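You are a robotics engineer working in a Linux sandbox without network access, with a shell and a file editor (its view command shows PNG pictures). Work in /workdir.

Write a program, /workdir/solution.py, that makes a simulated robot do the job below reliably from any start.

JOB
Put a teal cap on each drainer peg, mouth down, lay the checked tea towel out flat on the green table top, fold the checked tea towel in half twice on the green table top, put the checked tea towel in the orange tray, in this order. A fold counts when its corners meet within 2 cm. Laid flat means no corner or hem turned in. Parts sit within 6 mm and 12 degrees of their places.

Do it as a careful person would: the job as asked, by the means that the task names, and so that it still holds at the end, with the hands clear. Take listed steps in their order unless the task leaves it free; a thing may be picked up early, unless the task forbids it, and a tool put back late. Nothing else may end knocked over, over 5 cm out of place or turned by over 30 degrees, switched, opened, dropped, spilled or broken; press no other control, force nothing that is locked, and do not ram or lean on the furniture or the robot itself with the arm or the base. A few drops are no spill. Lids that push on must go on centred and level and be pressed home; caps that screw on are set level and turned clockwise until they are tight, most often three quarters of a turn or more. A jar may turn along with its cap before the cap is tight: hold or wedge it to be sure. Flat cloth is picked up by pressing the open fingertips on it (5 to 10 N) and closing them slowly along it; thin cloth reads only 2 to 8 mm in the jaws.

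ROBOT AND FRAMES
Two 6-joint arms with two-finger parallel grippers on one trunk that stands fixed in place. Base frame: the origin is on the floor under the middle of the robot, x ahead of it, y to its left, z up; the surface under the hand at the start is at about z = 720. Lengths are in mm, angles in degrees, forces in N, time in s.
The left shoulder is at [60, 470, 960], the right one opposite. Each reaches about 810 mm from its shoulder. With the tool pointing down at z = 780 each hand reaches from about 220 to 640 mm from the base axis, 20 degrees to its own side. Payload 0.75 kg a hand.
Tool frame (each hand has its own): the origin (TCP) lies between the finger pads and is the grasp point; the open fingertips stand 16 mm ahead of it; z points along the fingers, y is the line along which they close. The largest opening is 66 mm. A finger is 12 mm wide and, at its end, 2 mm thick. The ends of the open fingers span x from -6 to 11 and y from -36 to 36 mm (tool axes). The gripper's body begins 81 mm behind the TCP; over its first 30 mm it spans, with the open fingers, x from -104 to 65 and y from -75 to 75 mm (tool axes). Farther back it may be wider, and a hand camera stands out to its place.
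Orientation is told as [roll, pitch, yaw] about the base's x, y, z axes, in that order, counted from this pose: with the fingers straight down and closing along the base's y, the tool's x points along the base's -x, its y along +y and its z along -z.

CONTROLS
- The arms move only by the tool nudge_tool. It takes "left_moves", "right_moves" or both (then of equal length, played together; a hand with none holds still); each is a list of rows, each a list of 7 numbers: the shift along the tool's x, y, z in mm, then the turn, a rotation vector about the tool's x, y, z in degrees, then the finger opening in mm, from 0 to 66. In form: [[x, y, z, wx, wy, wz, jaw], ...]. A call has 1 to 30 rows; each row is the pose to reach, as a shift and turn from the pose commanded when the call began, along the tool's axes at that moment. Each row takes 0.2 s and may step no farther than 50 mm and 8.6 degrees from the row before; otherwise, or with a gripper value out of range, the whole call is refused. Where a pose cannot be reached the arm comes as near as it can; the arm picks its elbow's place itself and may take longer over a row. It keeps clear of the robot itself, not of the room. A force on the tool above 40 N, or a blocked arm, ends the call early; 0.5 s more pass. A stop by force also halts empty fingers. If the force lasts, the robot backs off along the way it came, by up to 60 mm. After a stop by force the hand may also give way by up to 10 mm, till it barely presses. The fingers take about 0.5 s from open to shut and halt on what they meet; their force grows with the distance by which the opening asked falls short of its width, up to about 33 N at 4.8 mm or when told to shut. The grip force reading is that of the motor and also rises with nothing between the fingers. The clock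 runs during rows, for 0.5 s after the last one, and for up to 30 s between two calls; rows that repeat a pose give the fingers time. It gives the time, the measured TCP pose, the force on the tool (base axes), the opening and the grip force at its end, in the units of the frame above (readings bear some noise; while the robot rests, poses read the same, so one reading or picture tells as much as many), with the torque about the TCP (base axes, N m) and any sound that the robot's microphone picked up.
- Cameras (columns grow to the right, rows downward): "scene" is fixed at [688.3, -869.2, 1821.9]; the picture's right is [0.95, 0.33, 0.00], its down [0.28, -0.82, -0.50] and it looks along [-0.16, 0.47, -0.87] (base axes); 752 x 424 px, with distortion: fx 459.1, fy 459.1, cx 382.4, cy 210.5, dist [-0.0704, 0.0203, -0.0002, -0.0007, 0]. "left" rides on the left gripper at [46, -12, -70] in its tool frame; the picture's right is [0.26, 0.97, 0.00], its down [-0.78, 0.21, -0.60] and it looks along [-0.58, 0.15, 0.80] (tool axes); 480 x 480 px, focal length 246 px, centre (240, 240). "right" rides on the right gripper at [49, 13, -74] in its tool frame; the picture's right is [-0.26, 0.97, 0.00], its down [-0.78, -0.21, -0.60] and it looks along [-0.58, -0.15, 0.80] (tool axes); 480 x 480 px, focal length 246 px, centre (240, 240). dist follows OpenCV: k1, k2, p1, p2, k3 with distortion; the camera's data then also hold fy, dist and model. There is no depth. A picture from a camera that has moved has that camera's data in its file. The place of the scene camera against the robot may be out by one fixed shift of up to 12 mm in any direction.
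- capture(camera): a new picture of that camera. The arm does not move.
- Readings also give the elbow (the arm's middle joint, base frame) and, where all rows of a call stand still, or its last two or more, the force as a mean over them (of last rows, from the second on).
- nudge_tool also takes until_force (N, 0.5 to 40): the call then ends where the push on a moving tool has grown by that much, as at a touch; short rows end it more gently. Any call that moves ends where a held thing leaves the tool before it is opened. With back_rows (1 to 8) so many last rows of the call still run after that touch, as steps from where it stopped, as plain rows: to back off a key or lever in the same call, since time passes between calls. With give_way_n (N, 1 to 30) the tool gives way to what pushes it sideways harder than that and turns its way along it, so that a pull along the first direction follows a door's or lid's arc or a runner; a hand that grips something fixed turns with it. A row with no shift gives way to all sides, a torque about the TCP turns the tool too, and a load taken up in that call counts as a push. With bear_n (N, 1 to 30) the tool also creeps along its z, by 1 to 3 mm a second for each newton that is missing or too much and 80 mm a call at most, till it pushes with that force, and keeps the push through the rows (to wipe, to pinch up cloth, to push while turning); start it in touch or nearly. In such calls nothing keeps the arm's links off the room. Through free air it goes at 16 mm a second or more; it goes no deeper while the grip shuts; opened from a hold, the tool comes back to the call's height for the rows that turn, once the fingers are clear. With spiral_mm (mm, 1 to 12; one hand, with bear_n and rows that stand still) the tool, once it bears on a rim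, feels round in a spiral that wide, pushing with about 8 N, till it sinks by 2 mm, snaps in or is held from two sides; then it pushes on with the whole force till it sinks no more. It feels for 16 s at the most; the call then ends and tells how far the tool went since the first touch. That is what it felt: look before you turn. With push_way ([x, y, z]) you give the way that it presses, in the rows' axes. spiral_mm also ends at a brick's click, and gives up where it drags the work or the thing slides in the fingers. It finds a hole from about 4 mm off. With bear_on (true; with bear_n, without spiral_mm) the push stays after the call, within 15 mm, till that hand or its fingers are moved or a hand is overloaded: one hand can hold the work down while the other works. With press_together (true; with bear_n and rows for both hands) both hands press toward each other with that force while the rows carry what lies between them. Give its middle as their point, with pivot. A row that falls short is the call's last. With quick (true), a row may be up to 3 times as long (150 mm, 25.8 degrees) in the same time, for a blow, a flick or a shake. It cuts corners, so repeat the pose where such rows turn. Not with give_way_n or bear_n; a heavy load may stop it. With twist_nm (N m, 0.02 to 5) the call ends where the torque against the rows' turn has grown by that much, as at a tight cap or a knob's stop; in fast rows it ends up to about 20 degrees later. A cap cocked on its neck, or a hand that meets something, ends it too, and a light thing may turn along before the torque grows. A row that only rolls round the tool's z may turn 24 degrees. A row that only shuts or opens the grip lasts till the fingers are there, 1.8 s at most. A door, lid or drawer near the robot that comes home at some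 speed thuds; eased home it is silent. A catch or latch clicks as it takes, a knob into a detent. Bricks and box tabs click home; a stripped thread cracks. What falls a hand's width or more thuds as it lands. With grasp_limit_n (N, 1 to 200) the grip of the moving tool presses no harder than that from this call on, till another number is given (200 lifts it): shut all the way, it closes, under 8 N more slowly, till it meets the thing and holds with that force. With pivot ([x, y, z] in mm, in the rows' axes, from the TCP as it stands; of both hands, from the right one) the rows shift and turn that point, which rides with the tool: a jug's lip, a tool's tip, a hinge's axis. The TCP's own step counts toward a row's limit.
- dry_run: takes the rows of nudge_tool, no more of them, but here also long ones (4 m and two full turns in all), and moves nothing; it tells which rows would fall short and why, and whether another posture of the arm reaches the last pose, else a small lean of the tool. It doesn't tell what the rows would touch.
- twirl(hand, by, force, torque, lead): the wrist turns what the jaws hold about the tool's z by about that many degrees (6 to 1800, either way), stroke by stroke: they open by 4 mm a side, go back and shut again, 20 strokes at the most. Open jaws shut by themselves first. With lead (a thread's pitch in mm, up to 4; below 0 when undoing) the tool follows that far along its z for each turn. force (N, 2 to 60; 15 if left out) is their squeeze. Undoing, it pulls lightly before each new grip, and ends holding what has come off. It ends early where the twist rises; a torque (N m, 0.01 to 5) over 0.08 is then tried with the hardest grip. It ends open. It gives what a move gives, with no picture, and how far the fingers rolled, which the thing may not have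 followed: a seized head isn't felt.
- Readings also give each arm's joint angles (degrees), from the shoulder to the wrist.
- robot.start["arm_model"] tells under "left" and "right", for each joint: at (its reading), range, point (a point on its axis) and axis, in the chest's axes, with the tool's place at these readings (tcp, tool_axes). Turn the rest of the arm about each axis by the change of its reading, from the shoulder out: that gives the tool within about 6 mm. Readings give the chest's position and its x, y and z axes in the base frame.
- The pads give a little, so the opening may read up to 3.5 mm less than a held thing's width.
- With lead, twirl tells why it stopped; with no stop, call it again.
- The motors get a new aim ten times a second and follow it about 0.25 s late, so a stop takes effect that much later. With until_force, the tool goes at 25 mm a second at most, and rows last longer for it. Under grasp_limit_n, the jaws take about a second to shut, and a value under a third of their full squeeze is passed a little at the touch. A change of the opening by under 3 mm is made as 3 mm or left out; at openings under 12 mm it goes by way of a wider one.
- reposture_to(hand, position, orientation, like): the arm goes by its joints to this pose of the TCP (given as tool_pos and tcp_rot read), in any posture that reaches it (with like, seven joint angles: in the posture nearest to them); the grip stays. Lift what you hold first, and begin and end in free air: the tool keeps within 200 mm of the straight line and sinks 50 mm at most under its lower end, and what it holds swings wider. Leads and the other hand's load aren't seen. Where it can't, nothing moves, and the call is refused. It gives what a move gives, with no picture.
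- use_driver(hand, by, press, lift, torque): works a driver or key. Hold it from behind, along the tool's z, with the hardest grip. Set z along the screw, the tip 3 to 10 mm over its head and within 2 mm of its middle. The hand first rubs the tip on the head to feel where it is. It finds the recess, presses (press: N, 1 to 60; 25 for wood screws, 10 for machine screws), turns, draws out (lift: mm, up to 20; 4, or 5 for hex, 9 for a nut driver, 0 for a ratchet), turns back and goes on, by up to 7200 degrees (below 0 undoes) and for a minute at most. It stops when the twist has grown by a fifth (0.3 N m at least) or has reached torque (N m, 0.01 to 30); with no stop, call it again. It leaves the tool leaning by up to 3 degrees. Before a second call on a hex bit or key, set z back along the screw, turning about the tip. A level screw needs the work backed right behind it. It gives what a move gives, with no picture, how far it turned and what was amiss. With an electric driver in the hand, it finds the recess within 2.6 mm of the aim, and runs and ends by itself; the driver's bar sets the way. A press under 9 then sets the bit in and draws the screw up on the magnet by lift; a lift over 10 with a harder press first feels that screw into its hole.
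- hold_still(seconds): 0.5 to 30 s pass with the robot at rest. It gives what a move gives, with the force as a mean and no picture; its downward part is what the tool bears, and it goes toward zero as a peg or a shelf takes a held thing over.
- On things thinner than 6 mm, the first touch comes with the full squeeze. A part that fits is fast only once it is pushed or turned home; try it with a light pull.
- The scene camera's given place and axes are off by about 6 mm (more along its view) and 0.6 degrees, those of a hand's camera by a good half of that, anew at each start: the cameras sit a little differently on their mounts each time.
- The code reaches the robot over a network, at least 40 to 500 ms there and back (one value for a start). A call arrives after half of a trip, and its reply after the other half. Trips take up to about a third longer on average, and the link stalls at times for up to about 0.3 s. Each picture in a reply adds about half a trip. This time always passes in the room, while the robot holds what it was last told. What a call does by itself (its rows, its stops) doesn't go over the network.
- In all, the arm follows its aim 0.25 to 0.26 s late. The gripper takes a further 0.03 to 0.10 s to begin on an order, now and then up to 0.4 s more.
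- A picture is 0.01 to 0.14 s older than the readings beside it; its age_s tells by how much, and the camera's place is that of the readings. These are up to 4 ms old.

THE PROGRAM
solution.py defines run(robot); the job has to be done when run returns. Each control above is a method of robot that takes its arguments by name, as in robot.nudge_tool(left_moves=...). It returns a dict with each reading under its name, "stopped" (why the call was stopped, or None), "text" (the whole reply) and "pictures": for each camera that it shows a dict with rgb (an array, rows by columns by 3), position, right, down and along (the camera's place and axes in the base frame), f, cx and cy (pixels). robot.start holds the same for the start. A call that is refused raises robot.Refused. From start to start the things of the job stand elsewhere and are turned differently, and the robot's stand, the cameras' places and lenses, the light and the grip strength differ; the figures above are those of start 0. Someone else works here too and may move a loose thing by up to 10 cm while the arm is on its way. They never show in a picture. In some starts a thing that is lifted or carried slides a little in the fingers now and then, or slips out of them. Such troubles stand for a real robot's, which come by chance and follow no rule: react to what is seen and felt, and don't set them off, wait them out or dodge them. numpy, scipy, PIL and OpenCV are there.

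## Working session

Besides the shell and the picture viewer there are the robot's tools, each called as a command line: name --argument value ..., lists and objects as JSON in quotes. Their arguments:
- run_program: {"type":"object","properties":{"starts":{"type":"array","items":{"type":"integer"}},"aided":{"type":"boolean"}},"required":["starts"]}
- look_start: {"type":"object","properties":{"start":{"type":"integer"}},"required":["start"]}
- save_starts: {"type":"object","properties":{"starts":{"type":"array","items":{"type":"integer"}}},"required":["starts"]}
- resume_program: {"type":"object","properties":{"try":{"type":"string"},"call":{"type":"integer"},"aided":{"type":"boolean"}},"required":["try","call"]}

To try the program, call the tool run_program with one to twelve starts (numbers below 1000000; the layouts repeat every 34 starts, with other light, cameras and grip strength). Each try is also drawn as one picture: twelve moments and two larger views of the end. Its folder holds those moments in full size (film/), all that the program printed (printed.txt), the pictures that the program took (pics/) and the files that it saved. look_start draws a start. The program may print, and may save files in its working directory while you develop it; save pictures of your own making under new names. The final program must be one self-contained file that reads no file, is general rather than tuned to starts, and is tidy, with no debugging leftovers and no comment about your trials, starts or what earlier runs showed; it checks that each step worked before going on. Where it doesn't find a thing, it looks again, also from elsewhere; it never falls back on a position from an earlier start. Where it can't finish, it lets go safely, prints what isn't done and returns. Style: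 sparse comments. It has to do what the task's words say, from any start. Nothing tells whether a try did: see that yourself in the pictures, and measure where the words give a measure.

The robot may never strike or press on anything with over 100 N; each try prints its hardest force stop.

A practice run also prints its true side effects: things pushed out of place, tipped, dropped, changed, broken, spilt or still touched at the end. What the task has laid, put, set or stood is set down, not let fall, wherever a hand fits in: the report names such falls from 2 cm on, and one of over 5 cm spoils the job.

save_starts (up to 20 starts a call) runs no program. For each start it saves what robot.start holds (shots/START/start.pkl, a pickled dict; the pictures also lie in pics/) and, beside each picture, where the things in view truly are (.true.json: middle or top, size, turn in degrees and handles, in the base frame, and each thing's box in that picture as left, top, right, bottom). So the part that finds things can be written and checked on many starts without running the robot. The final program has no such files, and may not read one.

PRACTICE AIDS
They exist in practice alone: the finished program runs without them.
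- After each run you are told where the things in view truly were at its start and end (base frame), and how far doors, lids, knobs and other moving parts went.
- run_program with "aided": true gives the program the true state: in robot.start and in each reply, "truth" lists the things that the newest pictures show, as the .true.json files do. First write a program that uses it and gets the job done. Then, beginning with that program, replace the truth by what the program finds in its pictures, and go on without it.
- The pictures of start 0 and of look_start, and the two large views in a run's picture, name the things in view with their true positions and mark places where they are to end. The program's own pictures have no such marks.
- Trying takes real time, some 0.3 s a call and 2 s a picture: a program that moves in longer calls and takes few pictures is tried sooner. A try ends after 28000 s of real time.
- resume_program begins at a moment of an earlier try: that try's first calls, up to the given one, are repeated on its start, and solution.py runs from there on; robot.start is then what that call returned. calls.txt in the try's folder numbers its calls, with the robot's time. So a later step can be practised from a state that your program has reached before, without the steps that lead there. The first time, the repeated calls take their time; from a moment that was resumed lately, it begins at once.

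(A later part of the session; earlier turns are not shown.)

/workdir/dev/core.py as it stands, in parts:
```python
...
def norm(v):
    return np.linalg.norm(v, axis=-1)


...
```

run_program --starts '[300,301,302,303,304,305,306,307,308,309,310,311]'

```text
start 300: the program ran to its end; ended at 437 s after 300 calls; force stops 0; side effects: none; picture: runs/069_start300/film.png
truly, at the start (base frame, mm): teal bottle cap middle [335.0, -518.0, 734.0], turned -90.0 degrees; teal bottle cap middle [325.0, -459.0, 734.0], turned -40.0 degrees; teal bottle cap middle [335.0, -400.0, 734.0], turned 10.0 degrees; teal bottle cap middle [325.0, -341.0, 734.0], turned 60.0 degrees; teal bottle cap middle [335.0, -282.0, 734.0], turned 110.0 degrees; checked tea towel middle [485.0, 167.0, 721.0], its own corners [[268.0, -24.0, 721.0], [727.0, 38.0, 722.0], [696.0, 353.0, 721.0], [237.0, 291.0, 720.0]], 100% lying open; green table top top [548.0, -200.0, 720.0], turned -90.0 degrees; orange tray top [613.0, -400.0, 724.0], turned 0.0 degrees; draining board middle [378.0, -400.0, 724.0], turned 0.0 degrees; cap drainer middle [420.0, -400.0, 746.0], turned 0.0 degrees
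truly, at the end (base frame, mm): teal bottle cap middle [420.0, -501.0, 759.0], turned -90.0 degrees; teal bottle cap middle [420.0, -451.0, 759.0], turned -40.0 degrees; teal bottle cap middle [420.0, -399.0, 759.0], turned 9.0 degrees; teal bottle cap middle [422.0, -348.0, 759.0], turned 60.0 degrees; teal bottle cap middle [421.0, -299.0, 759.0], turned 110.0 degrees; checked tea towel middle [611.0, -409.0, 728.0], its own corners [[531.0, -295.0, 726.0], [528.0, -308.0, 728.0], [524.0, -305.0, 729.0], [532.0, -307.0, 725.0]], 27% lying open; green table top top [548.0, -200.0, 720.0], turned -90.0 degrees; orange tray top [613.0, -400.0, 724.0], turned 0.0 degrees; draining board middle [378.0, -400.0, 724.0], turned 0.0 degrees; cap drainer middle [420.0, -400.0, 746.0], turned 0.0 degrees; orange tray middle [613.0, -400.0, 735.0], turned 0.0 degrees; door lever middle [189.0, 722.0, 1021.0], turned to -0.0 degrees (shut 0.0, open 40.0); folded yellow t-shirt middle [471.0, -688.0, 751.0], turned -89.0 degrees; folded yellow t-shirt middle [469.0, -685.0, 730.0], turned -91.0 degrees
truly, parts that move: door lever turns from 0 (shut) to 40 (open) degrees: -0 at the start, -0 to -0 on the way, -0 at the end
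The job is done.

start 301: the program ran to its end; ended at 540 s after 315 calls; force stops 0; side effects: none; picture: runs/069_start301/film.png
truly, at the start (base frame, mm): teal bottle cap middle [335.0, -518.0, 734.0], turned -90.0 degrees; teal bottle cap middle [325.0, -459.0, 734.0], turned -40.0 degrees; teal bottle cap middle [335.0, -400.0, 734.0], turned 10.0 degrees; teal bottle cap middle [325.0, -341.0, 734.0], turned 60.0 degrees; teal bottle cap middle [335.0, -282.0, 734.0], turned 110.0 degrees; checked tea towel middle [456.0, 208.0, 720.0], its own corners [[224.0, 43.0, 705.0], [681.0, 52.0, 722.0], [687.0, 368.0, 721.0], [226.0, 359.0, 712.0]], 100% lying open; green table top top [548.0, -200.0, 720.0], turned -90.0 degrees; orange tray top [613.0, -400.0, 724.0], turned 0.0 degrees; draining board middle [378.0, -400.0, 724.0], turned 0.0 degrees; cap drainer middle [420.0, -400.0, 746.0], turned 0.0 degrees; folded yellow t-shirt middle [471.0, -688.0, 751.0], turned -89.0 degrees; folded yellow t-shirt middle [469.0, -685.0, 730.0], turned -91.0 degrees
truly, at the end (base frame, mm): teal bottle cap middle [422.0, -500.0, 759.0], turned -81.0 degrees; teal bottle cap middle [422.0, -450.0, 759.0], turned -40.0 degrees; teal bottle cap middle [423.0, -400.0, 759.0], turned 11.0 degrees; teal bottle cap middle [421.0, -350.0, 759.0], turned 59.0 degrees; teal bottle cap middle [423.0, -298.0, 759.0], turned 110.0 degrees; checked tea towel middle [614.0, -403.0, 728.0], its own corners [[530.0, -288.0, 726.0], [548.0, -299.0, 728.0], [544.0, -292.0, 730.0], [530.0, -299.0, 725.0]], 27% lying open; green table top top [548.0, -200.0, 720.0], turned -90.0 degrees; orange tray top [613.0, -400.0, 724.0], turned 0.0 degrees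; draining board middle [378.0, -400.0, 724.0], turned 0.0 degrees; cap drainer middle [420.0, -400.0, 746.0], turned 0.0 degrees; orange tray middle [613.0, -400.0, 735.0], turned 0.0 degrees; folded yellow t-shirt middle [471.0, -688.0, 751.0], turned -89.0 degrees; folded yellow t-shirt middle [469.0, -685.0, 730.0], turned -91.0 degrees
The job is done.

start 302: the program ran to its end; ended at 661 s after 360 calls; force stops 0; side effects: none; picture: runs/069_start302/film.png
truly, at the start (base frame, mm): teal bottle cap middle [335.0, -518.0, 734.0], turned -90.0 degrees; teal bottle cap middle [325.0, -459.0, 734.0], turned -40.0 degrees; teal bottle cap middle [335.0, -400.0, 734.0], turned 10.0 degrees; teal bottle cap middle [325.0, -341.0, 734.0], turned 60.0 degrees; teal bottle cap middle [335.0, -282.0, 734.0], turned 110.0 degrees; checked tea towel middle [460.0, 200.0, 720.0], its own corners [[220.0, 91.0, 676.0], [645.0, -2.0, 722.0], [720.0, 306.0, 721.0], [267.0, 398.0, 721.0]], 100% lying open; green table top top [548.0, -200.0, 720.0], turned -90.0 degrees; orange tray top [613.0, -400.0, 724.0], turned 0.0 degrees; draining board middle [378.0, -400.0, 724.0], turned 0.0 degrees; cap drainer middle [420.0, -400.0, 746.0], turned 0.0 degrees; folded yellow t-shirt middle [471.0, -688.0, 751.0], turned -89.0 degrees; folded yellow t-shirt middle [469.0, -685.0, 730.0], turned -91.0 degrees; orange tray middle [613.0, -400.0, 735.0], turned 0.0 degrees
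truly, at the end (base frame, mm): teal bottle cap middle [421.0, -499.0, 759.0], turned -90.0 degrees; teal bottle cap middle [421.0, -450.0, 759.0], turned -41.0 degrees; teal bottle cap middle [417.0, -400.0, 759.0], turned 10.0 degrees; teal bottle cap middle [420.0, -351.0, 759.0], turned 59.0 degrees; teal bottle cap middle [420.0, -299.0, 759.0], turned 110.0 degrees; checked tea towel middle [619.0, -414.0, 728.0], its own corners [[547.0, -298.0, 725.0], [538.0, -306.0, 726.0], [531.0, -311.0, 728.0], [546.0, -314.0, 725.0]], 28% lying open; green table top top [548.0, -200.0, 720.0], turned -90.0 degrees; orange tray top [613.0, -400.0, 724.0], turned 0.0 degrees; draining board middle [378.0, -400.0, 724.0], turned 0.0 degrees; cap drainer middle [420.0, -400.0, 746.0], turned 0.0 degrees; orange tray middle [613.0, -400.0, 735.0], turned 0.0 degrees; folded yellow t-shirt middle [471.0, -688.0, 751.0], turned -89.0 degrees; folded yellow t-shirt middle [469.0, -685.0, 730.0], turned -91.0 degrees; door lever middle [189.0, 722.0, 1021.0], turned to -0.0 degrees (shut 0.0, open 40.0)
truly, parts that move: door lever turns from 0 (shut) to 40 (open) degrees: -0 at the start, -0 to -0 on the way, -0 at the end
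The job is done.

start 303: the program ran to its end; ended at 522 s after 309 calls; force stops 0; side effects: none; picture: runs/069_start303/film.png
truly, at the start (base frame, mm): teal bottle cap middle [285.0, -468.0, 734.0], turned -90.0 degrees; teal bottle cap middle [275.0, -409.0, 734.0], turned -40.0 degrees; teal bottle cap middle [285.0, -350.0, 734.0], turned 10.0 degrees; teal bottle cap middle [275.0, -291.0, 734.0], turned 60.0 degrees; teal bottle cap middle [285.0, -232.0, 734.0], turned 110.0 degrees; checked tea towel middle [446.0, 260.0, 721.0], its own corners [[182.0, 140.0, 720.0], [639.0, 66.0, 722.0], [701.0, 376.0, 721.0], [245.0, 450.0, 721.0]], 100% lying open; green table top top [498.0, -150.0, 720.0], turned -90.0 degrees; orange tray top [563.0, -350.0, 724.0], turned 0.0 degrees; cap drainer middle [370.0, -350.0, 746.0], turned 0.0 degrees; draining board middle [328.0, -350.0, 724.0], turned 0.0 degrees; orange tray middle [563.0, -350.0, 735.0], turned 0.0 degrees; folded yellow t-shirt middle [421.0, -638.0, 751.0], turned -89.0 degrees; folded yellow t-shirt middle [419.0, -635.0, 730.0], turned -91.0 degrees
truly, at the end (base frame, mm): teal bottle cap middle [370.0, -450.0, 759.0], turned -94.0 degrees; teal bottle cap middle [369.0, -399.0, 759.0], turned -40.0 degrees; teal bottle cap middle [369.0, -349.0, 759.0], turned 10.0 degrees; teal bottle cap middle [369.0, -299.0, 759.0], turned 60.0 degrees; teal bottle cap middle [370.0, -249.0, 759.0], turned 110.0 degrees; checked tea towel middle [565.0, -358.0, 728.0], its own corners [[500.0, -233.0, 726.0], [498.0, -250.0, 728.0], [493.0, -246.0, 730.0], [497.0, -248.0, 725.0]], 27% lying open; orange tray top [563.0, -350.0, 724.0], turned 0.0 degrees; cap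 drainer middle [370.0, -350.0, 746.0], turned 0.0 degrees; draining board middle [328.0, -350.0, 724.0], turned 0.0 degrees; folded yellow t-shirt middle [421.0, -638.0, 751.0], turned -89.0 degrees; folded yellow t-shirt middle [419.0, -635.0, 730.0], turned -91.0 degrees; orange tray middle [563.0, -350.0, 735.0], turned 0.0 degrees
The job is done.

start 304: the program ran to its end; ended at 499 s after 317 calls; force stops 0; side effects: none; picture: runs/069_start304/film.png
truly, at the start (base frame, mm): teal bottle cap middle [335.0, -518.0, 734.0], turned -90.0 degrees; teal bottle cap middle [325.0, -459.0, 734.0], turned -40.0 degrees; teal bottle cap middle [335.0, -400.0, 734.0], turned 10.0 degrees; teal bottle cap middle [325.0, -341.0, 734.0], turned 60.0 degrees; teal bottle cap middle [335.0, -282.0, 734.0], turned 110.0 degrees; checked tea towel middle [463.0, 194.0, 721.0], its own corners [[230.0, 24.0, 715.0], [691.0, 43.0, 722.0], [690.0, 359.0, 721.0], [229.0, 340.0, 715.0]], 100% lying open; green table top top [548.0, -200.0, 720.0], turned -90.0 degrees; orange tray top [613.0, -400.0, 724.0], turned 0.0 degrees; draining board middle [378.0, -400.0, 724.0], turned 0.0 degrees; cap drainer middle [420.0, -400.0, 746.0], turned 0.0 degrees
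truly, at the end (base frame, mm): teal bottle cap middle [420.0, -501.0, 759.0], turned -90.0 degrees; teal bottle cap middle [419.0, -451.0, 759.0], turned -41.0 degrees; teal bottle cap middle [421.0, -400.0, 759.0], turned 10.0 degrees; teal bottle cap middle [421.0, -350.0, 759.0], turned 60.0 degrees; teal bottle cap middle [417.0, -300.0, 759.0], turned 111.0 degrees; checked tea towel middle [617.0, -422.0, 728.0], its own corners [[539.0, -307.0, 725.0], [542.0, -316.0, 727.0], [538.0, -311.0, 728.0], [538.0, -324.0, 725.0]], 26% lying open; orange tray top [613.0, -400.0, 724.0], turned 0.0 degrees; draining board middle [378.0, -400.0, 724.0], turned 0.0 degrees; cap drainer middle [420.0, -400.0, 746.0], turned 0.0 degrees; orange tray middle [613.0, -400.0, 735.0], turned 0.0 degrees; folded yellow t-shirt middle [471.0, -688.0, 751.0], turned -89.0 degrees; folded yellow t-shirt middle [469.0, -685.0, 730.0], turned -91.0 degrees
The job is done.

start 305: the program ran to its end; ended at 566 s after 303 calls; force stops 0; side effects: none; picture: runs/069_start305/film.png
truly, at the start (base frame, mm): teal bottle cap middle [335.0, -518.0, 734.0], turned -90.0 degrees; teal bottle cap middle [325.0, -459.0, 734.0], turned -40.0 degrees; teal bottle cap middle [335.0, -400.0, 734.0], turned 10.0 degrees; teal bottle cap middle [325.0, -341.0, 734.0], turned 60.0 degrees; teal bottle cap middle [335.0, -282.0, 734.0], turned 110.0 degrees; checked tea towel middle [462.0, 138.0, 720.0], its own corners [[219.0, 21.0, 683.0], [654.0, -58.0, 722.0], [718.0, 252.0, 721.0], [262.0, 330.0, 721.0]], 100% lying open; green table top top [548.0, -200.0, 720.0], turned -90.0 degrees; orange tray top [613.0, -400.0, 724.0], turned 0.0 degrees; cap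 drainer middle [420.0, -400.0, 746.0], turned 0.0 degrees; draining board middle [378.0, -400.0, 724.0], turned 0.0 degrees; orange tray middle [613.0, -400.0, 735.0], turned 0.0 degrees
truly, at the end (base frame, mm): teal bottle cap middle [415.0, -501.0, 759.0], turned -90.0 degrees; teal bottle cap middle [418.0, -451.0, 759.0], turned -40.0 degrees; teal bottle cap middle [418.0, -400.0, 759.0], turned 10.0 degrees; teal bottle cap middle [416.0, -350.0, 759.0], turned 60.0 degrees; teal bottle cap middle [418.0, -299.0, 759.0], turned 111.0 degrees; checked tea towel middle [620.0, -410.0, 728.0], its own corners [[546.0, -292.0, 726.0], [546.0, -304.0, 728.0], [541.0, -302.0, 730.0], [545.0, -304.0, 725.0]], 27% lying open; green table top top [548.0, -200.0, 720.0], turned -90.0 degrees; orange tray top [613.0, -400.0, 724.0], turned 0.0 degrees; draining board middle [378.0, -400.0, 724.0], turned 0.0 degrees; cap drainer middle [418.0, -400.0, 746.0], turned 0.0 degrees; orange tray middle [613.0, -400.0, 735.0], turned 0.0 degrees; folded yellow t-shirt middle [471.0, -688.0, 751.0], turned -89.0 degrees; folded yellow t-shirt middle [469.0, -685.0, 730.0], turned -91.0 degrees
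The job is done.

start 306: the program ran to its end; ended at 429 s after 285 calls; force stops 0; side effects: none; picture: runs/069_start306/film.png
truly, at the start (base frame, mm): teal bottle cap middle [335.0, -518.0, 734.0], turned -90.0 degrees; teal bottle cap middle [325.0, -459.0, 734.0], turned -40.0 degrees; teal bottle cap middle [335.0, -400.0, 734.0], turned 10.0 degrees; teal bottle cap middle [325.0, -341.0, 734.0], turned 60.0 degrees; teal bottle cap middle [335.0, -282.0, 734.0], turned 110.0 degrees; checked tea towel middle [448.0, 188.0, 720.0], its own corners [[234.0, -5.0, 716.0], [691.0, 62.0, 722.0], [657.0, 376.0, 721.0], [230.0, 308.0, 678.0]], 100% lying open; green table top top [548.0, -200.0, 720.0], turned -90.0 degrees; orange tray top [613.0, -400.0, 724.0], turned 0.0 degrees; cap drainer middle [420.0, -400.0, 746.0], turned 0.0 degrees; draining board middle [378.0, -400.0, 724.0], turned 0.0 degrees; folded yellow t-shirt middle [471.0, -688.0, 751.0], turned -89.0 degrees; folded yellow t-shirt middle [469.0, -685.0, 730.0], turned -91.0 degrees; orange tray middle [613.0, -400.0, 735.0], turned 0.0 degrees
truly, at the end (base frame, mm): teal bottle cap middle [419.0, -500.0, 759.0], turned -91.0 degrees; teal bottle cap middle [419.0, -449.0, 759.0], turned -40.0 degrees; teal bottle cap middle [420.0, -400.0, 759.0], turned 12.0 degrees; teal bottle cap middle [419.0, -349.0, 759.0], turned 60.0 degrees; teal bottle cap middle [421.0, -298.0, 759.0], turned 110.0 degrees; checked tea towel middle [617.0, -418.0, 728.0], its own corners [[560.0, -292.0, 725.0], [554.0, -302.0, 727.0], [548.0, -300.0, 729.0], [557.0, -309.0, 725.0]], 27% lying open; green table top top [548.0, -200.0, 720.0], turned -90.0 degrees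; orange tray top [613.0, -400.0, 724.0], turned 0.0 degrees; draining board middle [378.0, -400.0, 724.0], turned 0.0 degrees; cap drainer middle [420.0, -400.0, 746.0], turned 0.0 degrees; orange tray middle [613.0, -400.0, 735.0], turned 0.0 degrees; folded yellow t-shirt middle [471.0, -688.0, 751.0], turned -89.0 degrees; folded yellow t-shirt middle [469.0, -685.0, 730.0], turned -91.0 degrees
The job is done.

start 307: the program ran to its end; ended at 528 s after 300 calls; force stops 0; side effects: none; picture: runs/069_start307/film.png
truly, at the start (base frame, mm): teal bottle cap middle [285.0, -468.0, 734.0], turned -90.0 degrees; teal bottle cap middle [275.0, -409.0, 734.0], turned -40.0 degrees; teal bottle cap middle [285.0, -350.0, 734.0], turned 10.0 degrees; teal bottle cap middle [275.0, -291.0, 734.0], turned 60.0 degrees; teal bottle cap middle [285.0, -232.0, 734.0], turned 110.0 degrees; checked tea towel middle [418.0, 239.0, 720.0], its own corners [[165.0, 168.0, 673.0], [573.0, 13.0, 722.0], [690.0, 307.0, 721.0], [254.0, 462.0, 721.0]], 100% lying open; green table top top [498.0, -150.0, 720.0], turned -90.0 degrees; orange tray top [563.0, -350.0, 724.0], turned 0.0 degrees; cap drainer middle [370.0, -350.0, 746.0], turned 0.0 degrees; draining board middle [328.0, -350.0, 724.0], turned 0.0 degrees; orange tray middle [563.0, -350.0, 735.0], turned 0.0 degrees; folded yellow t-shirt middle [421.0, -638.0, 751.0], turned -89.0 degrees
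truly, at the end (base frame, mm): teal bottle cap middle [371.0, -450.0, 759.0], turned -89.0 degrees; teal bottle cap middle [370.0, -398.0, 759.0], turned -41.0 degrees; teal bottle cap middle [370.0, -350.0, 759.0], turned 11.0 degrees; teal bottle cap middle [369.0, -300.0, 759.0], turned 60.0 degrees; teal bottle cap middle [372.0, -249.0, 759.0], turned 110.0 degrees; checked tea towel middle [564.0, -360.0, 729.0], its own corners [[482.0, -245.0, 727.0], [484.0, -263.0, 728.0], [478.0, -259.0, 730.0], [483.0, -255.0, 725.0]], 26% lying open; green table top top [498.0, -150.0, 720.0], turned -90.0 degrees; orange tray top [563.0, -350.0, 724.0], turned 0.0 degrees; cap drainer middle [370.0, -350.0, 746.0], turned 0.0 degrees; draining board middle [328.0, -350.0, 724.0], turned 0.0 degrees; folded yellow t-shirt middle [421.0, -638.0, 751.0], turned -89.0 degrees; folded yellow t-shirt middle [419.0, -635.0, 730.0], turned -91.0 degrees; orange tray middle [563.0, -350.0, 735.0], turned 0.0 degrees
The job is done.

start 308: the program ran to its end; ended at 736 s after 464 calls; force stops 0; side effects: none; picture: runs/069_start308/film.png
truly, at the start (base frame, mm): teal bottle cap middle [285.0, -468.0, 734.0], turned -90.0 degrees; teal bottle cap middle [275.0, -409.0, 734.0], turned -40.0 degrees; teal bottle cap middle [285.0, -350.0, 734.0], turned 10.0 degrees; teal bottle cap middle [275.0, -291.0, 734.0], turned 60.0 degrees; teal bottle cap middle [285.0, -232.0, 734.0], turned 110.0 degrees; checked tea towel middle [403.0, 267.0, 720.0], its own corners [[173.0, 186.0, 658.0], [566.0, 47.0, 722.0], [672.0, 346.0, 721.0], [231.0, 474.0, 698.0]], 100% lying open; green table top top [498.0, -150.0, 720.0], turned -90.0 degrees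; orange tray top [563.0, -350.0, 724.0], turned 0.0 degrees; cap drainer middle [370.0, -350.0, 746.0], turned 0.0 degrees; draining board middle [328.0, -350.0, 724.0], turned 0.0 degrees; orange tray middle [563.0, -350.0, 735.0], turned 0.0 degrees; folded yellow t-shirt middle [421.0, -638.0, 751.0], turned -89.0 degrees; folded yellow t-shirt middle [419.0, -635.0, 730.0], turned -91.0 degrees
truly, at the end (base frame, mm): teal bottle cap middle [370.0, -450.0, 759.0], turned -90.0 degrees; teal bottle cap middle [369.0, -398.0, 759.0], turned -38.0 degrees; teal bottle cap middle [371.0, -349.0, 759.0], turned 11.0 degrees; teal bottle cap middle [370.0, -300.0, 759.0], turned 60.0 degrees; teal bottle cap middle [370.0, -249.0, 759.0], turned 111.0 degrees; checked tea towel middle [519.0, 8.0, 722.0], its own corners [[769.0, -17.0, 721.0], [339.0, 151.0, 724.0], [325.0, 157.0, 721.0], [756.0, -9.0, 721.0]], 53% lying open; green table top top [498.0, -150.0, 720.0], turned -90.0 degrees; orange tray top [563.0, -350.0, 724.0], turned 0.0 degrees; cap drainer middle [370.0, -350.0, 746.0], turned 0.0 degrees; draining board middle [328.0, -350.0, 724.0], turned 0.0 degrees; folded yellow t-shirt middle [421.0, -638.0, 751.0], turned -89.0 degrees; folded yellow t-shirt middle [419.0, -635.0, 730.0], turned -91.0 degrees; orange tray middle [563.0, -350.0, 735.0], turned 0.0 degrees
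Not done: fold it in half again; put it in the tray; see that the caps are still on; bring the hands clear (the end of the folded towel cannot be taken).

start 309: the program ran to its end; ended at 487 s after 279 calls; force stops 0; side effects: none; picture: runs/069_start309/film.png
truly, at the start (base frame, mm): teal bottle cap middle [285.0, -468.0, 734.0], turned -90.0 degrees; teal bottle cap middle [275.0, -409.0, 734.0], turned -40.0 degrees; teal bottle cap middle [285.0, -350.0, 734.0], turned 10.0 degrees; teal bottle cap middle [275.0, -291.0, 734.0], turned 60.0 degrees; teal bottle cap middle [285.0, -232.0, 734.0], turned 110.0 degrees; checked tea towel middle [449.0, 200.0, 721.0], its own corners [[204.0, 46.0, 721.0], [667.0, 34.0, 722.0], [687.0, 350.0, 721.0], [224.0, 362.0, 721.0]], 100% lying open; green table top top [498.0, -150.0, 720.0], turned -90.0 degrees; orange tray top [563.0, -350.0, 724.0], turned 0.0 degrees; cap drainer middle [370.0, -350.0, 746.0], turned 0.0 degrees; draining board middle [328.0, -350.0, 724.0], turned 0.0 degrees; orange tray middle [563.0, -350.0, 735.0], turned 0.0 degrees; folded yellow t-shirt middle [421.0, -638.0, 751.0], turned -89.0 degrees; folded yellow t-shirt middle [419.0, -635.0, 730.0], turned -91.0 degrees
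truly, at the end (base frame, mm): teal bottle cap middle [370.0, -449.0, 759.0], turned -94.0 degrees; teal bottle cap middle [369.0, -400.0, 759.0], turned -40.0 degrees; teal bottle cap middle [369.0, -350.0, 759.0], turned 10.0 degrees; teal bottle cap middle [371.0, -299.0, 759.0], turned 60.0 degrees; teal bottle cap middle [370.0, -249.0, 759.0], turned 110.0 degrees; checked tea towel middle [566.0, -353.0, 728.0], its own corners [[499.0, -229.0, 726.0], [493.0, -244.0, 728.0], [490.0, -242.0, 730.0], [497.0, -244.0, 725.0]], 28% lying open; green table top top [498.0, -150.0, 720.0], turned -90.0 degrees; orange tray top [563.0, -350.0, 724.0], turned 0.0 degrees; cap drainer middle [370.0, -350.0, 746.0], turned 0.0 degrees; draining board middle [328.0, -350.0, 724.0], turned 0.0 degrees; folded yellow t-shirt middle [421.0, -638.0, 751.0], turned -89.0 degrees; folded yellow t-shirt middle [419.0, -635.0, 730.0], turned -91.0 degrees; orange tray middle [563.0, -350.0, 735.0], turned 0.0 degrees
The job is done.

start 310: the program ran to its end; ended at 501 s after 333 calls; force stops 0; side effects: none; picture: runs/069_start310/film.png
truly, at the start (base frame, mm): teal bottle cap middle [285.0, -468.0, 734.0], turned -90.0 degrees; teal bottle cap middle [275.0, -409.0, 734.0], turned -40.0 degrees; teal bottle cap middle [285.0, -350.0, 734.0], turned 10.0 degrees; teal bottle cap middle [275.0, -291.0, 734.0], turned 60.0 degrees; teal bottle cap middle [285.0, -232.0, 734.0], turned 110.0 degrees; checked tea towel middle [380.0, 229.0, 718.0], its own corners [[182.0, 112.0, 643.0], [569.0, 32.0, 722.0], [635.0, 342.0, 721.0], [182.0, 421.0, 712.0]], 97% lying open; green table top top [498.0, -150.0, 720.0], turned -90.0 degrees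; orange tray top [563.0, -350.0, 724.0], turned 0.0 degrees; cap drainer middle [370.0, -350.0, 746.0], turned 0.0 degrees; draining board middle [328.0, -350.0, 724.0], turned 0.0 degrees; orange tray middle [563.0, -350.0, 735.0], turned 0.0 degrees; folded yellow t-shirt middle [421.0, -638.0, 751.0], turned -89.0 degrees; folded yellow t-shirt middle [419.0, -635.0, 730.0], turned -91.0 degrees
truly, at the end (base frame, mm): teal bottle cap middle [371.0, -448.0, 759.0], turned -90.0 degrees; teal bottle cap middle [371.0, -400.0, 759.0], turned -40.0 degrees; teal bottle cap middle [369.0, -350.0, 759.0], turned 10.0 degrees; teal bottle cap middle [370.0, -298.0, 759.0], turned 60.0 degrees; teal bottle cap middle [370.0, -250.0, 759.0], turned 110.0 degrees; checked tea towel middle [563.0, -357.0, 728.0], its own corners [[484.0, -239.0, 725.0], [486.0, -253.0, 728.0], [481.0, -251.0, 730.0], [483.0, -255.0, 725.0]], 27% lying open; green table top top [498.0, -150.0, 720.0], turned -90.0 degrees; orange tray top [563.0, -350.0, 724.0], turned 0.0 degrees; cap drainer middle [370.0, -350.0, 746.0], turned 0.0 degrees; draining board middle [328.0, -350.0, 724.0], turned 0.0 degrees; folded yellow t-shirt middle [421.0, -638.0, 751.0], turned -89.0 degrees; folded yellow t-shirt middle [419.0, -635.0, 730.0], turned -91.0 degrees; orange tray middle [563.0, -350.0, 735.0], turned 0.0 degrees
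The job is done.

start 311: the program ran to its end; ended at 469 s after 323 calls; force stops 0; side effects: none; picture: runs/069_start311/film.png
truly, at the start (base frame, mm): teal bottle cap middle [335.0, -518.0, 734.0], turned -90.0 degrees; teal bottle cap middle [325.0, -459.0, 734.0], turned -40.0 degrees; teal bottle cap middle [335.0, -400.0, 734.0], turned 10.0 degrees; teal bottle cap middle [325.0, -341.0, 734.0], turned 60.0 degrees; teal bottle cap middle [335.0, -282.0, 734.0], turned 110.0 degrees; checked tea towel middle [502.0, 169.0, 721.0], its own corners [[249.0, 29.0, 721.0], [710.0, -9.0, 722.0], [748.0, 305.0, 721.0], [286.0, 343.0, 721.0]], 100% lying open; green table top top [548.0, -200.0, 720.0], turned -90.0 degrees; orange tray top [613.0, -400.0, 724.0], turned 0.0 degrees; draining board middle [378.0, -400.0, 724.0], turned 0.0 degrees; cap drainer middle [420.0, -400.0, 746.0], turned 0.0 degrees; orange tray middle [613.0, -400.0, 735.0], turned 0.0 degrees
truly, at the end (base frame, mm): teal bottle cap middle [422.0, -500.0, 759.0], turned -91.0 degrees; teal bottle cap middle [422.0, -448.0, 759.0], turned -40.0 degrees; teal bottle cap middle [420.0, -400.0, 759.0], turned 10.0 degrees; teal bottle cap middle [418.0, -350.0, 759.0], turned 59.0 degrees; teal bottle cap middle [421.0, -299.0, 759.0], turned 111.0 degrees; checked tea towel middle [615.0, -424.0, 728.0], its own corners [[543.0, -305.0, 726.0], [543.0, -317.0, 728.0], [539.0, -316.0, 730.0], [542.0, -319.0, 725.0]], 27% lying open; green table top top [548.0, -200.0, 720.0], turned -90.0 degrees; orange tray top [613.0, -400.0, 724.0], turned 0.0 degrees; draining board middle [378.0, -400.0, 724.0], turned 0.0 degrees; cap drainer middle [420.0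, -400.0, 746.0], turned 0.0 degrees; orange tray middle [613.0, -400.0, 735.0], turned 0.0 degrees; folded yellow t-shirt middle [471.0, -688.0, 751.0], turned -89.0 degrees; folded yellow t-shirt middle [469.0, -685.0, 730.0], turned -91.0 degrees
The job is done.
```

```bash
cd /workdir && cat > dev/g2.py <<'E'
import sys,re,numpy as np
for l in sys.stdin:
    m=re.match(r'(\d+) (\[\[.*\]\])',l)
    if m:
        P=np.array(eval(m.group(2)),float); D=np.linalg.norm(P[:,None]-P,axis=-1)
        print(m.group(1),'max %.1f'%D.max(),'sides',np.round([D[0,1],D[1,2],D[2,3],D[3,0]],1),'diag',np.round([D[0,2],D[1,3]],1))
E
python3 dev/g2.py <<'E'
300 [[531.0, -295.0, 726.0], [528.0, -308.0, 728.0], [524.0, -305.0, 729.0], [532.0, -307.0, 725.0]]
301 [[530.0, -288.0, 726.0], [548.0, -299.0, 728.0], [544.0, -292.0, 730.0], [530.0, -299.0, 725.0]]
302 [[547.0, -298.0, 725.0], [538.0, -306.0, 726.0], [531.0, -311.0, 728.0], [546.0, -314.0, 725.0]]
303 [[500.0, -233.0, 726.0], [498.0, -250.0, 728.0], [493.0, -246.0, 730.0], [497.0, -248.0, 725.0]]
304 [[539.0, -307.0, 725.0], [542.0, -316.0, 727.0], [538.0, -311.0, 728.0], [538.0, -324.0, 725.0]]
305 [[546.0, -292.0, 726.0], [546.0, -304.0, 728.0], [541.0, -302.0, 730.0], [545.0, -304.0, 725.0]]
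306 [[560.0, -292.0, 725.0], [554.0, -302.0, 727.0], [548.0, -300.0, 729.0], [557.0, -309.0, 725.0]]
307 [[482.0, -245.0, 727.0], [484.0, -263.0, 728.0], [478.0, -259.0, 730.0], [483.0, -255.0, 725.0]]
309 [[499.0, -229.0, 726.0], [493.0, -244.0, 728.0], [490.0, -242.0, 730.0], [497.0, -244.0, 725.0]]
310 [[484.0, -239.0, 725.0], [486.0, -253.0, 728.0], [481.0, -251.0, 730.0], [483.0, -255.0, 725.0]]
311 [[543.0, -305.0, 726.0], [543.0, -317.0, 728.0], [539.0, -316.0, 730.0], [542.0, -319.0, 725.0]]
E
ls runs/069_start308; ls runs/069_start308/pics | wc -l; tail -150 runs/069_start308/calls.txt | cut -c1-150 | head -80
```

```text
300 max 13.5 sides [13.5  5.1  9.2 12.1] diag [12.6  5.1]
301 max 21.2 sides [21.2  8.3 16.4 11. ] diag [15.1 18.2]
302 max 20.8 sides [12.1  8.8 15.6 16. ] diag [20.8 11.4]
303 max 17.2 sides [17.2  6.7  6.7 15.3] diag [15.3  3.7]
304 max 17.0 sides [ 9.7  6.5 13.3 17. ] diag [5.1 9.2]
305 max 12.2 sides [12.2  5.7  6.7 12.1] diag [11.9  3.2]
306 max 17.3 sides [11.8  6.6 13.3 17.3] diag [15.   7.9]
307 max 18.1 sides [18.1  7.5  8.1 10.2] diag [14.9  8.6]
309 max 16.3 sides [16.3  4.1  8.8 15.2] diag [16.3  5. ]
310 max 16.0 sides [14.5  5.7  6.7 16. ] diag [13.3  4.7]
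311 max 14.1 sides [12.2  4.6  6.6 14.1] diag [12.4  3.7]
calls.txt
film
film.png
pics
printed.txt
solution.py
330
315 477.9 s nudge_tool
316 479.8 s nudge_tool
317 482.2 s nudge_tool
318 484.6 s nudge_tool
319 484.7 s capture
320 484.9 s capture
321 485.2 s capture
322 489.0 s nudge_tool
323 489.2 s capture
324 489.4 s capture
325 489.6 s capture
326 492.1 s nudge_tool
327 494.4 s nudge_tool
328 501.2 s nudge_tool
329 502.0 s nudge_tool
330 503.9 s nudge_tool
331 506.6 s nudge_tool
332 506.7 s capture
333 506.9 s capture
334 507.2 s capture
335 511.2 s nudge_tool
336 511.4 s capture
337 512.1 s capture
338 514.5 s nudge_tool
339 516.4 s nudge_tool
340 517.5 s nudge_tool
341 518.5 s nudge_tool
342 520.8 s nudge_tool
343 523.3 s nudge_tool
344 524.9 s nudge_tool
345 527.0 s nudge_tool
346 528.0 s nudge_tool
347 529.9 s nudge_tool
348 532.4 s nudge_tool
349 534.7 s nudge_tool
350 534.9 s capture
351 535.1 s capture
352 535.3 s capture
353 539.6 s nudge_tool
354 539.9 s capture
355 540.5 s capture
356 543.0 s nudge_tool
357 544.9 s nudge_tool
358 546.0 s nudge_tool
359 547.0 s nudge_tool
360 549.2 s nudge_tool
361 551.7 s nudge_tool
362 553.4 s nudge_tool
363 555.4 s nudge_tool
364 556.5 s nudge_tool
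365 558.5 s nudge_tool
366 561.0 s nudge_tool
367 563.3 s nudge_tool
368 563.4 s capture
369 563.8 s capture
370 564.0 s capture
371 568.1 s nudge_tool
372 568.2 s capture
373 569.0 s capture
374 571.5 s nudge_tool
375 573.3 s nudge_tool
376 574.4 s nudge_tool
377 575.4 s nudge_tool
378 577.6 s nudge_tool
379 580.1 s nudge_tool
380 581.8 s nudge_tool
381 583.9 s nudge_tool
382 585.0 s nudge_tool
383 587.0 s nudge_tool
384 589.5 s nudge_tool
385 592.4 s nudge_tool
386 599.0 s nudge_tool
387 605.7 s nudge_tool
388 608.2 s nudge_tool
389 608.3 s capture
390 608.5 s capture
391 608.8 s capture
392 612.1 s nudge_tool
393 612.2 s capture
394 612.4 s capture
```

View /workdir/runs/069_start308/film.png

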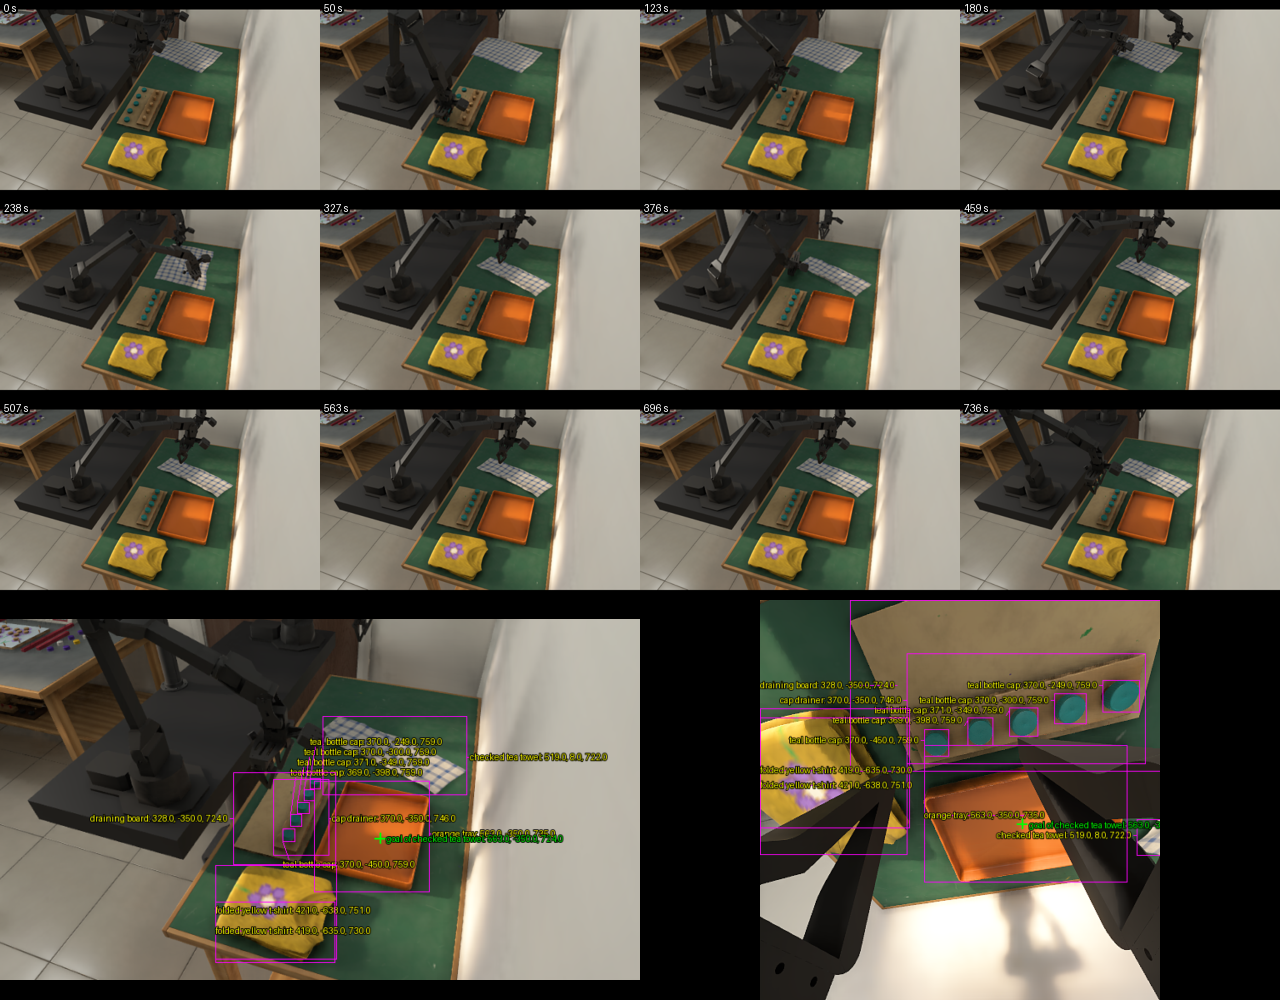

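```bash
cd /workdir && ls runs/069_start308/pics | grep png | tail -105 | tr '\n' ' '; echo; sed -n 225,316p runs/069_start308/calls.txt | awk '{printf "%s:%s:%s ", $1,$2,substr($4,1,3)}'; cat dev/mont.py; ls runs/069_start308/film
```

```text
189_scene.png 190_left.png 191_right.png 193_scene.png 194_left.png 195_right.png 203_scene.png 204_left.png 205_right.png 207_scene.png 208_left.png 209_right.png 211_scene.png 212_left.png 213_right.png 215_scene.png 216_left.png 217_right.png 219_scene.png 220_left.png 221_right.png 234_scene.png 235_left.png 236_right.png 238_scene.png 239_left.png 240_right.png 242_scene.png 243_left.png 244_right.png 246_scene.png 247_left.png 248_right.png 256_scene.png 257_left.png 258_right.png 260_left.png 261_right.png 276_scene.png 277_left.png 278_right.png 280_left.png 281_right.png 293_scene.png 294_left.png 295_right.png 297_left.png 298_right.png 312_scene.png 313_left.png 314_right.png 316_left.png 317_right.png 332_scene.png 333_left.png 334_right.png 336_scene.png 337_left.png 338_right.png 340_left.png 341_right.png 353_scene.png 354_left.png 355_right.png 357_scene.png 358_left.png 359_right.png 366_scene.png 367_left.png 368_right.png 370_left.png 371_right.png 385_scene.png 386_left.png 387_right.png 389_left.png 390_right.png 404_scene.png 405_left.png 406_right.png 408_left.png 409_right.png 426_scene.png 427_left.png 428_right.png 430_scene.png 431_left.png 432_right.png 434_left.png 435_right.png 448_scene.png 449_left.png 450_right.png 452_left.png 453_right.png 466_scene.png 467_left.png 468_right.png 470_left.png 471_right.png 484_scene.png 485_left.png 486_right.png 488_left.png 489_right.png 
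225:323.7:nud 226:326.6:nud 227:326.7:cap 228:326.9:cap 229:327.2:cap 230:332.1:nud 231:332.2:cap 232:332.9:cap 233:335.4:nud 234:337.3:nud 235:338.3:nud 236:339.4:nud 237:340.4:nud 238:342.7:nud 239:345.1:nud 240:346.8:nud 241:348.8:nud 242:349.9:nud 243:351.9:nud 244:354.4:nud 245:356.7:nud 246:356.9:cap 247:357.2:cap 248:357.4:cap 249:362.6:nud 250:362.8:cap 251:363.4:cap 252:365.9:nud 253:367.9:nud 254:370.2:nud 255:372.6:nud 256:374.3:nud 257:376.3:nud 258:377.4:nud 259:378.8:nud 260:381.4:nud 261:383.7:nud 262:383.8:cap 263:384.1:cap 264:384.3:cap 265:388.3:nud 266:388.4:cap 267:389.0:cap 268:391.4:nud 269:393.3:nud 270:394.3:nud 271:395.4:nud 272:397.7:nud 273:400.1:nud 274:401.8:nud 275:403.8:nud 276:404.9:nud 277:406.8:nud 278:409.3:nud 279:411.6:nud 280:411.8:cap 281:412.0:cap 282:412.2:cap 283:416.4:nud 284:416.6:cap 285:417.2:cap 286:419.7:nud 287:421.7:nud 288:424.0:nud 289:426.4:nud 290:428.1:nud 291:430.2:nud 292:431.2:nud 293:433.1:nud 294:435.5:nud 295:438.5:nud 296:445.2:nud 297:451.8:nud 298:454.6:nud 299:454.7:cap 300:454.9:cap 301:455.2:cap 302:459.1:nud 303:459.2:cap 304:459.4:cap 305:459.7:cap 306:463.6:nud 307:463.7:cap 308:464.3:cap 309:466.6:nud 310:468.5:nud 311:470.7:nud 312:473.2:nud 313:474.8:nud 314:476.9:nud 315:477.9:nud 316:479.8:nud import sys
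from PIL import Image, ImageDraw
def mont(files, out, cols=3, scale=1.0):
    ims=[Image.open(f).convert('RGB') if isinstance(f,str) else Image.fromarray(f) for f in files]
    ims=[i.resize((int(i.width*scale),int(i.height*scale)),Image.LANCZOS) for i in ims]
    w=max(i.width for i in ims); h=max(i.height for i in ims)
    M=Image.new('RGB',(w*cols,h*((len(ims)+cols-1)//cols)))
    for k,i in enumerate(ims):
        ImageDraw.Draw(i).text((3,3),files[k].split('/')[-1][:-4] if isinstance(files[k],str) else str(k),fill=(255,0,255),font_size=14)
        M.paste(i,((k%cols)*w,(k//cols)*h))
    M.save(out)
if __name__=='__main__':
    mont(sys.argv[4:],sys.argv[1],int(sys.argv[2]),float(sys.argv[3]))
00_0s.png
01_50s.png
02_123s.png
03_180s.png
04_238s.png
05_327s.png
06_376s.png
07_459s.png
08_507s.png
09_563s.png
10_696s.png
11_736s.png
```

```bash
cd /workdir && P=runs/069_start308/pics; python3 dev/mont.py v/m.png 3 1 $P/257_left.png $P/258_right.png $P/261_right.png $P/281_right.png $P/298_right.png $P/489_right.png; ls $P/261*; cat $P/261_right.json | head -c 700
```

```text
runs/069_start308/pics/261_right.json
runs/069_start308/pics/261_right.png
{"position": [252.6, -52.2, 941.0], "right": [0.2137, 0.8798, 0.4247], "down": [0.7728, -0.4182, 0.4775], "along": [0.5977, 0.2261, -0.7692], "f": 245.7, "cx": 240.0, "cy": 240.0, "age_s": 0.032}
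```

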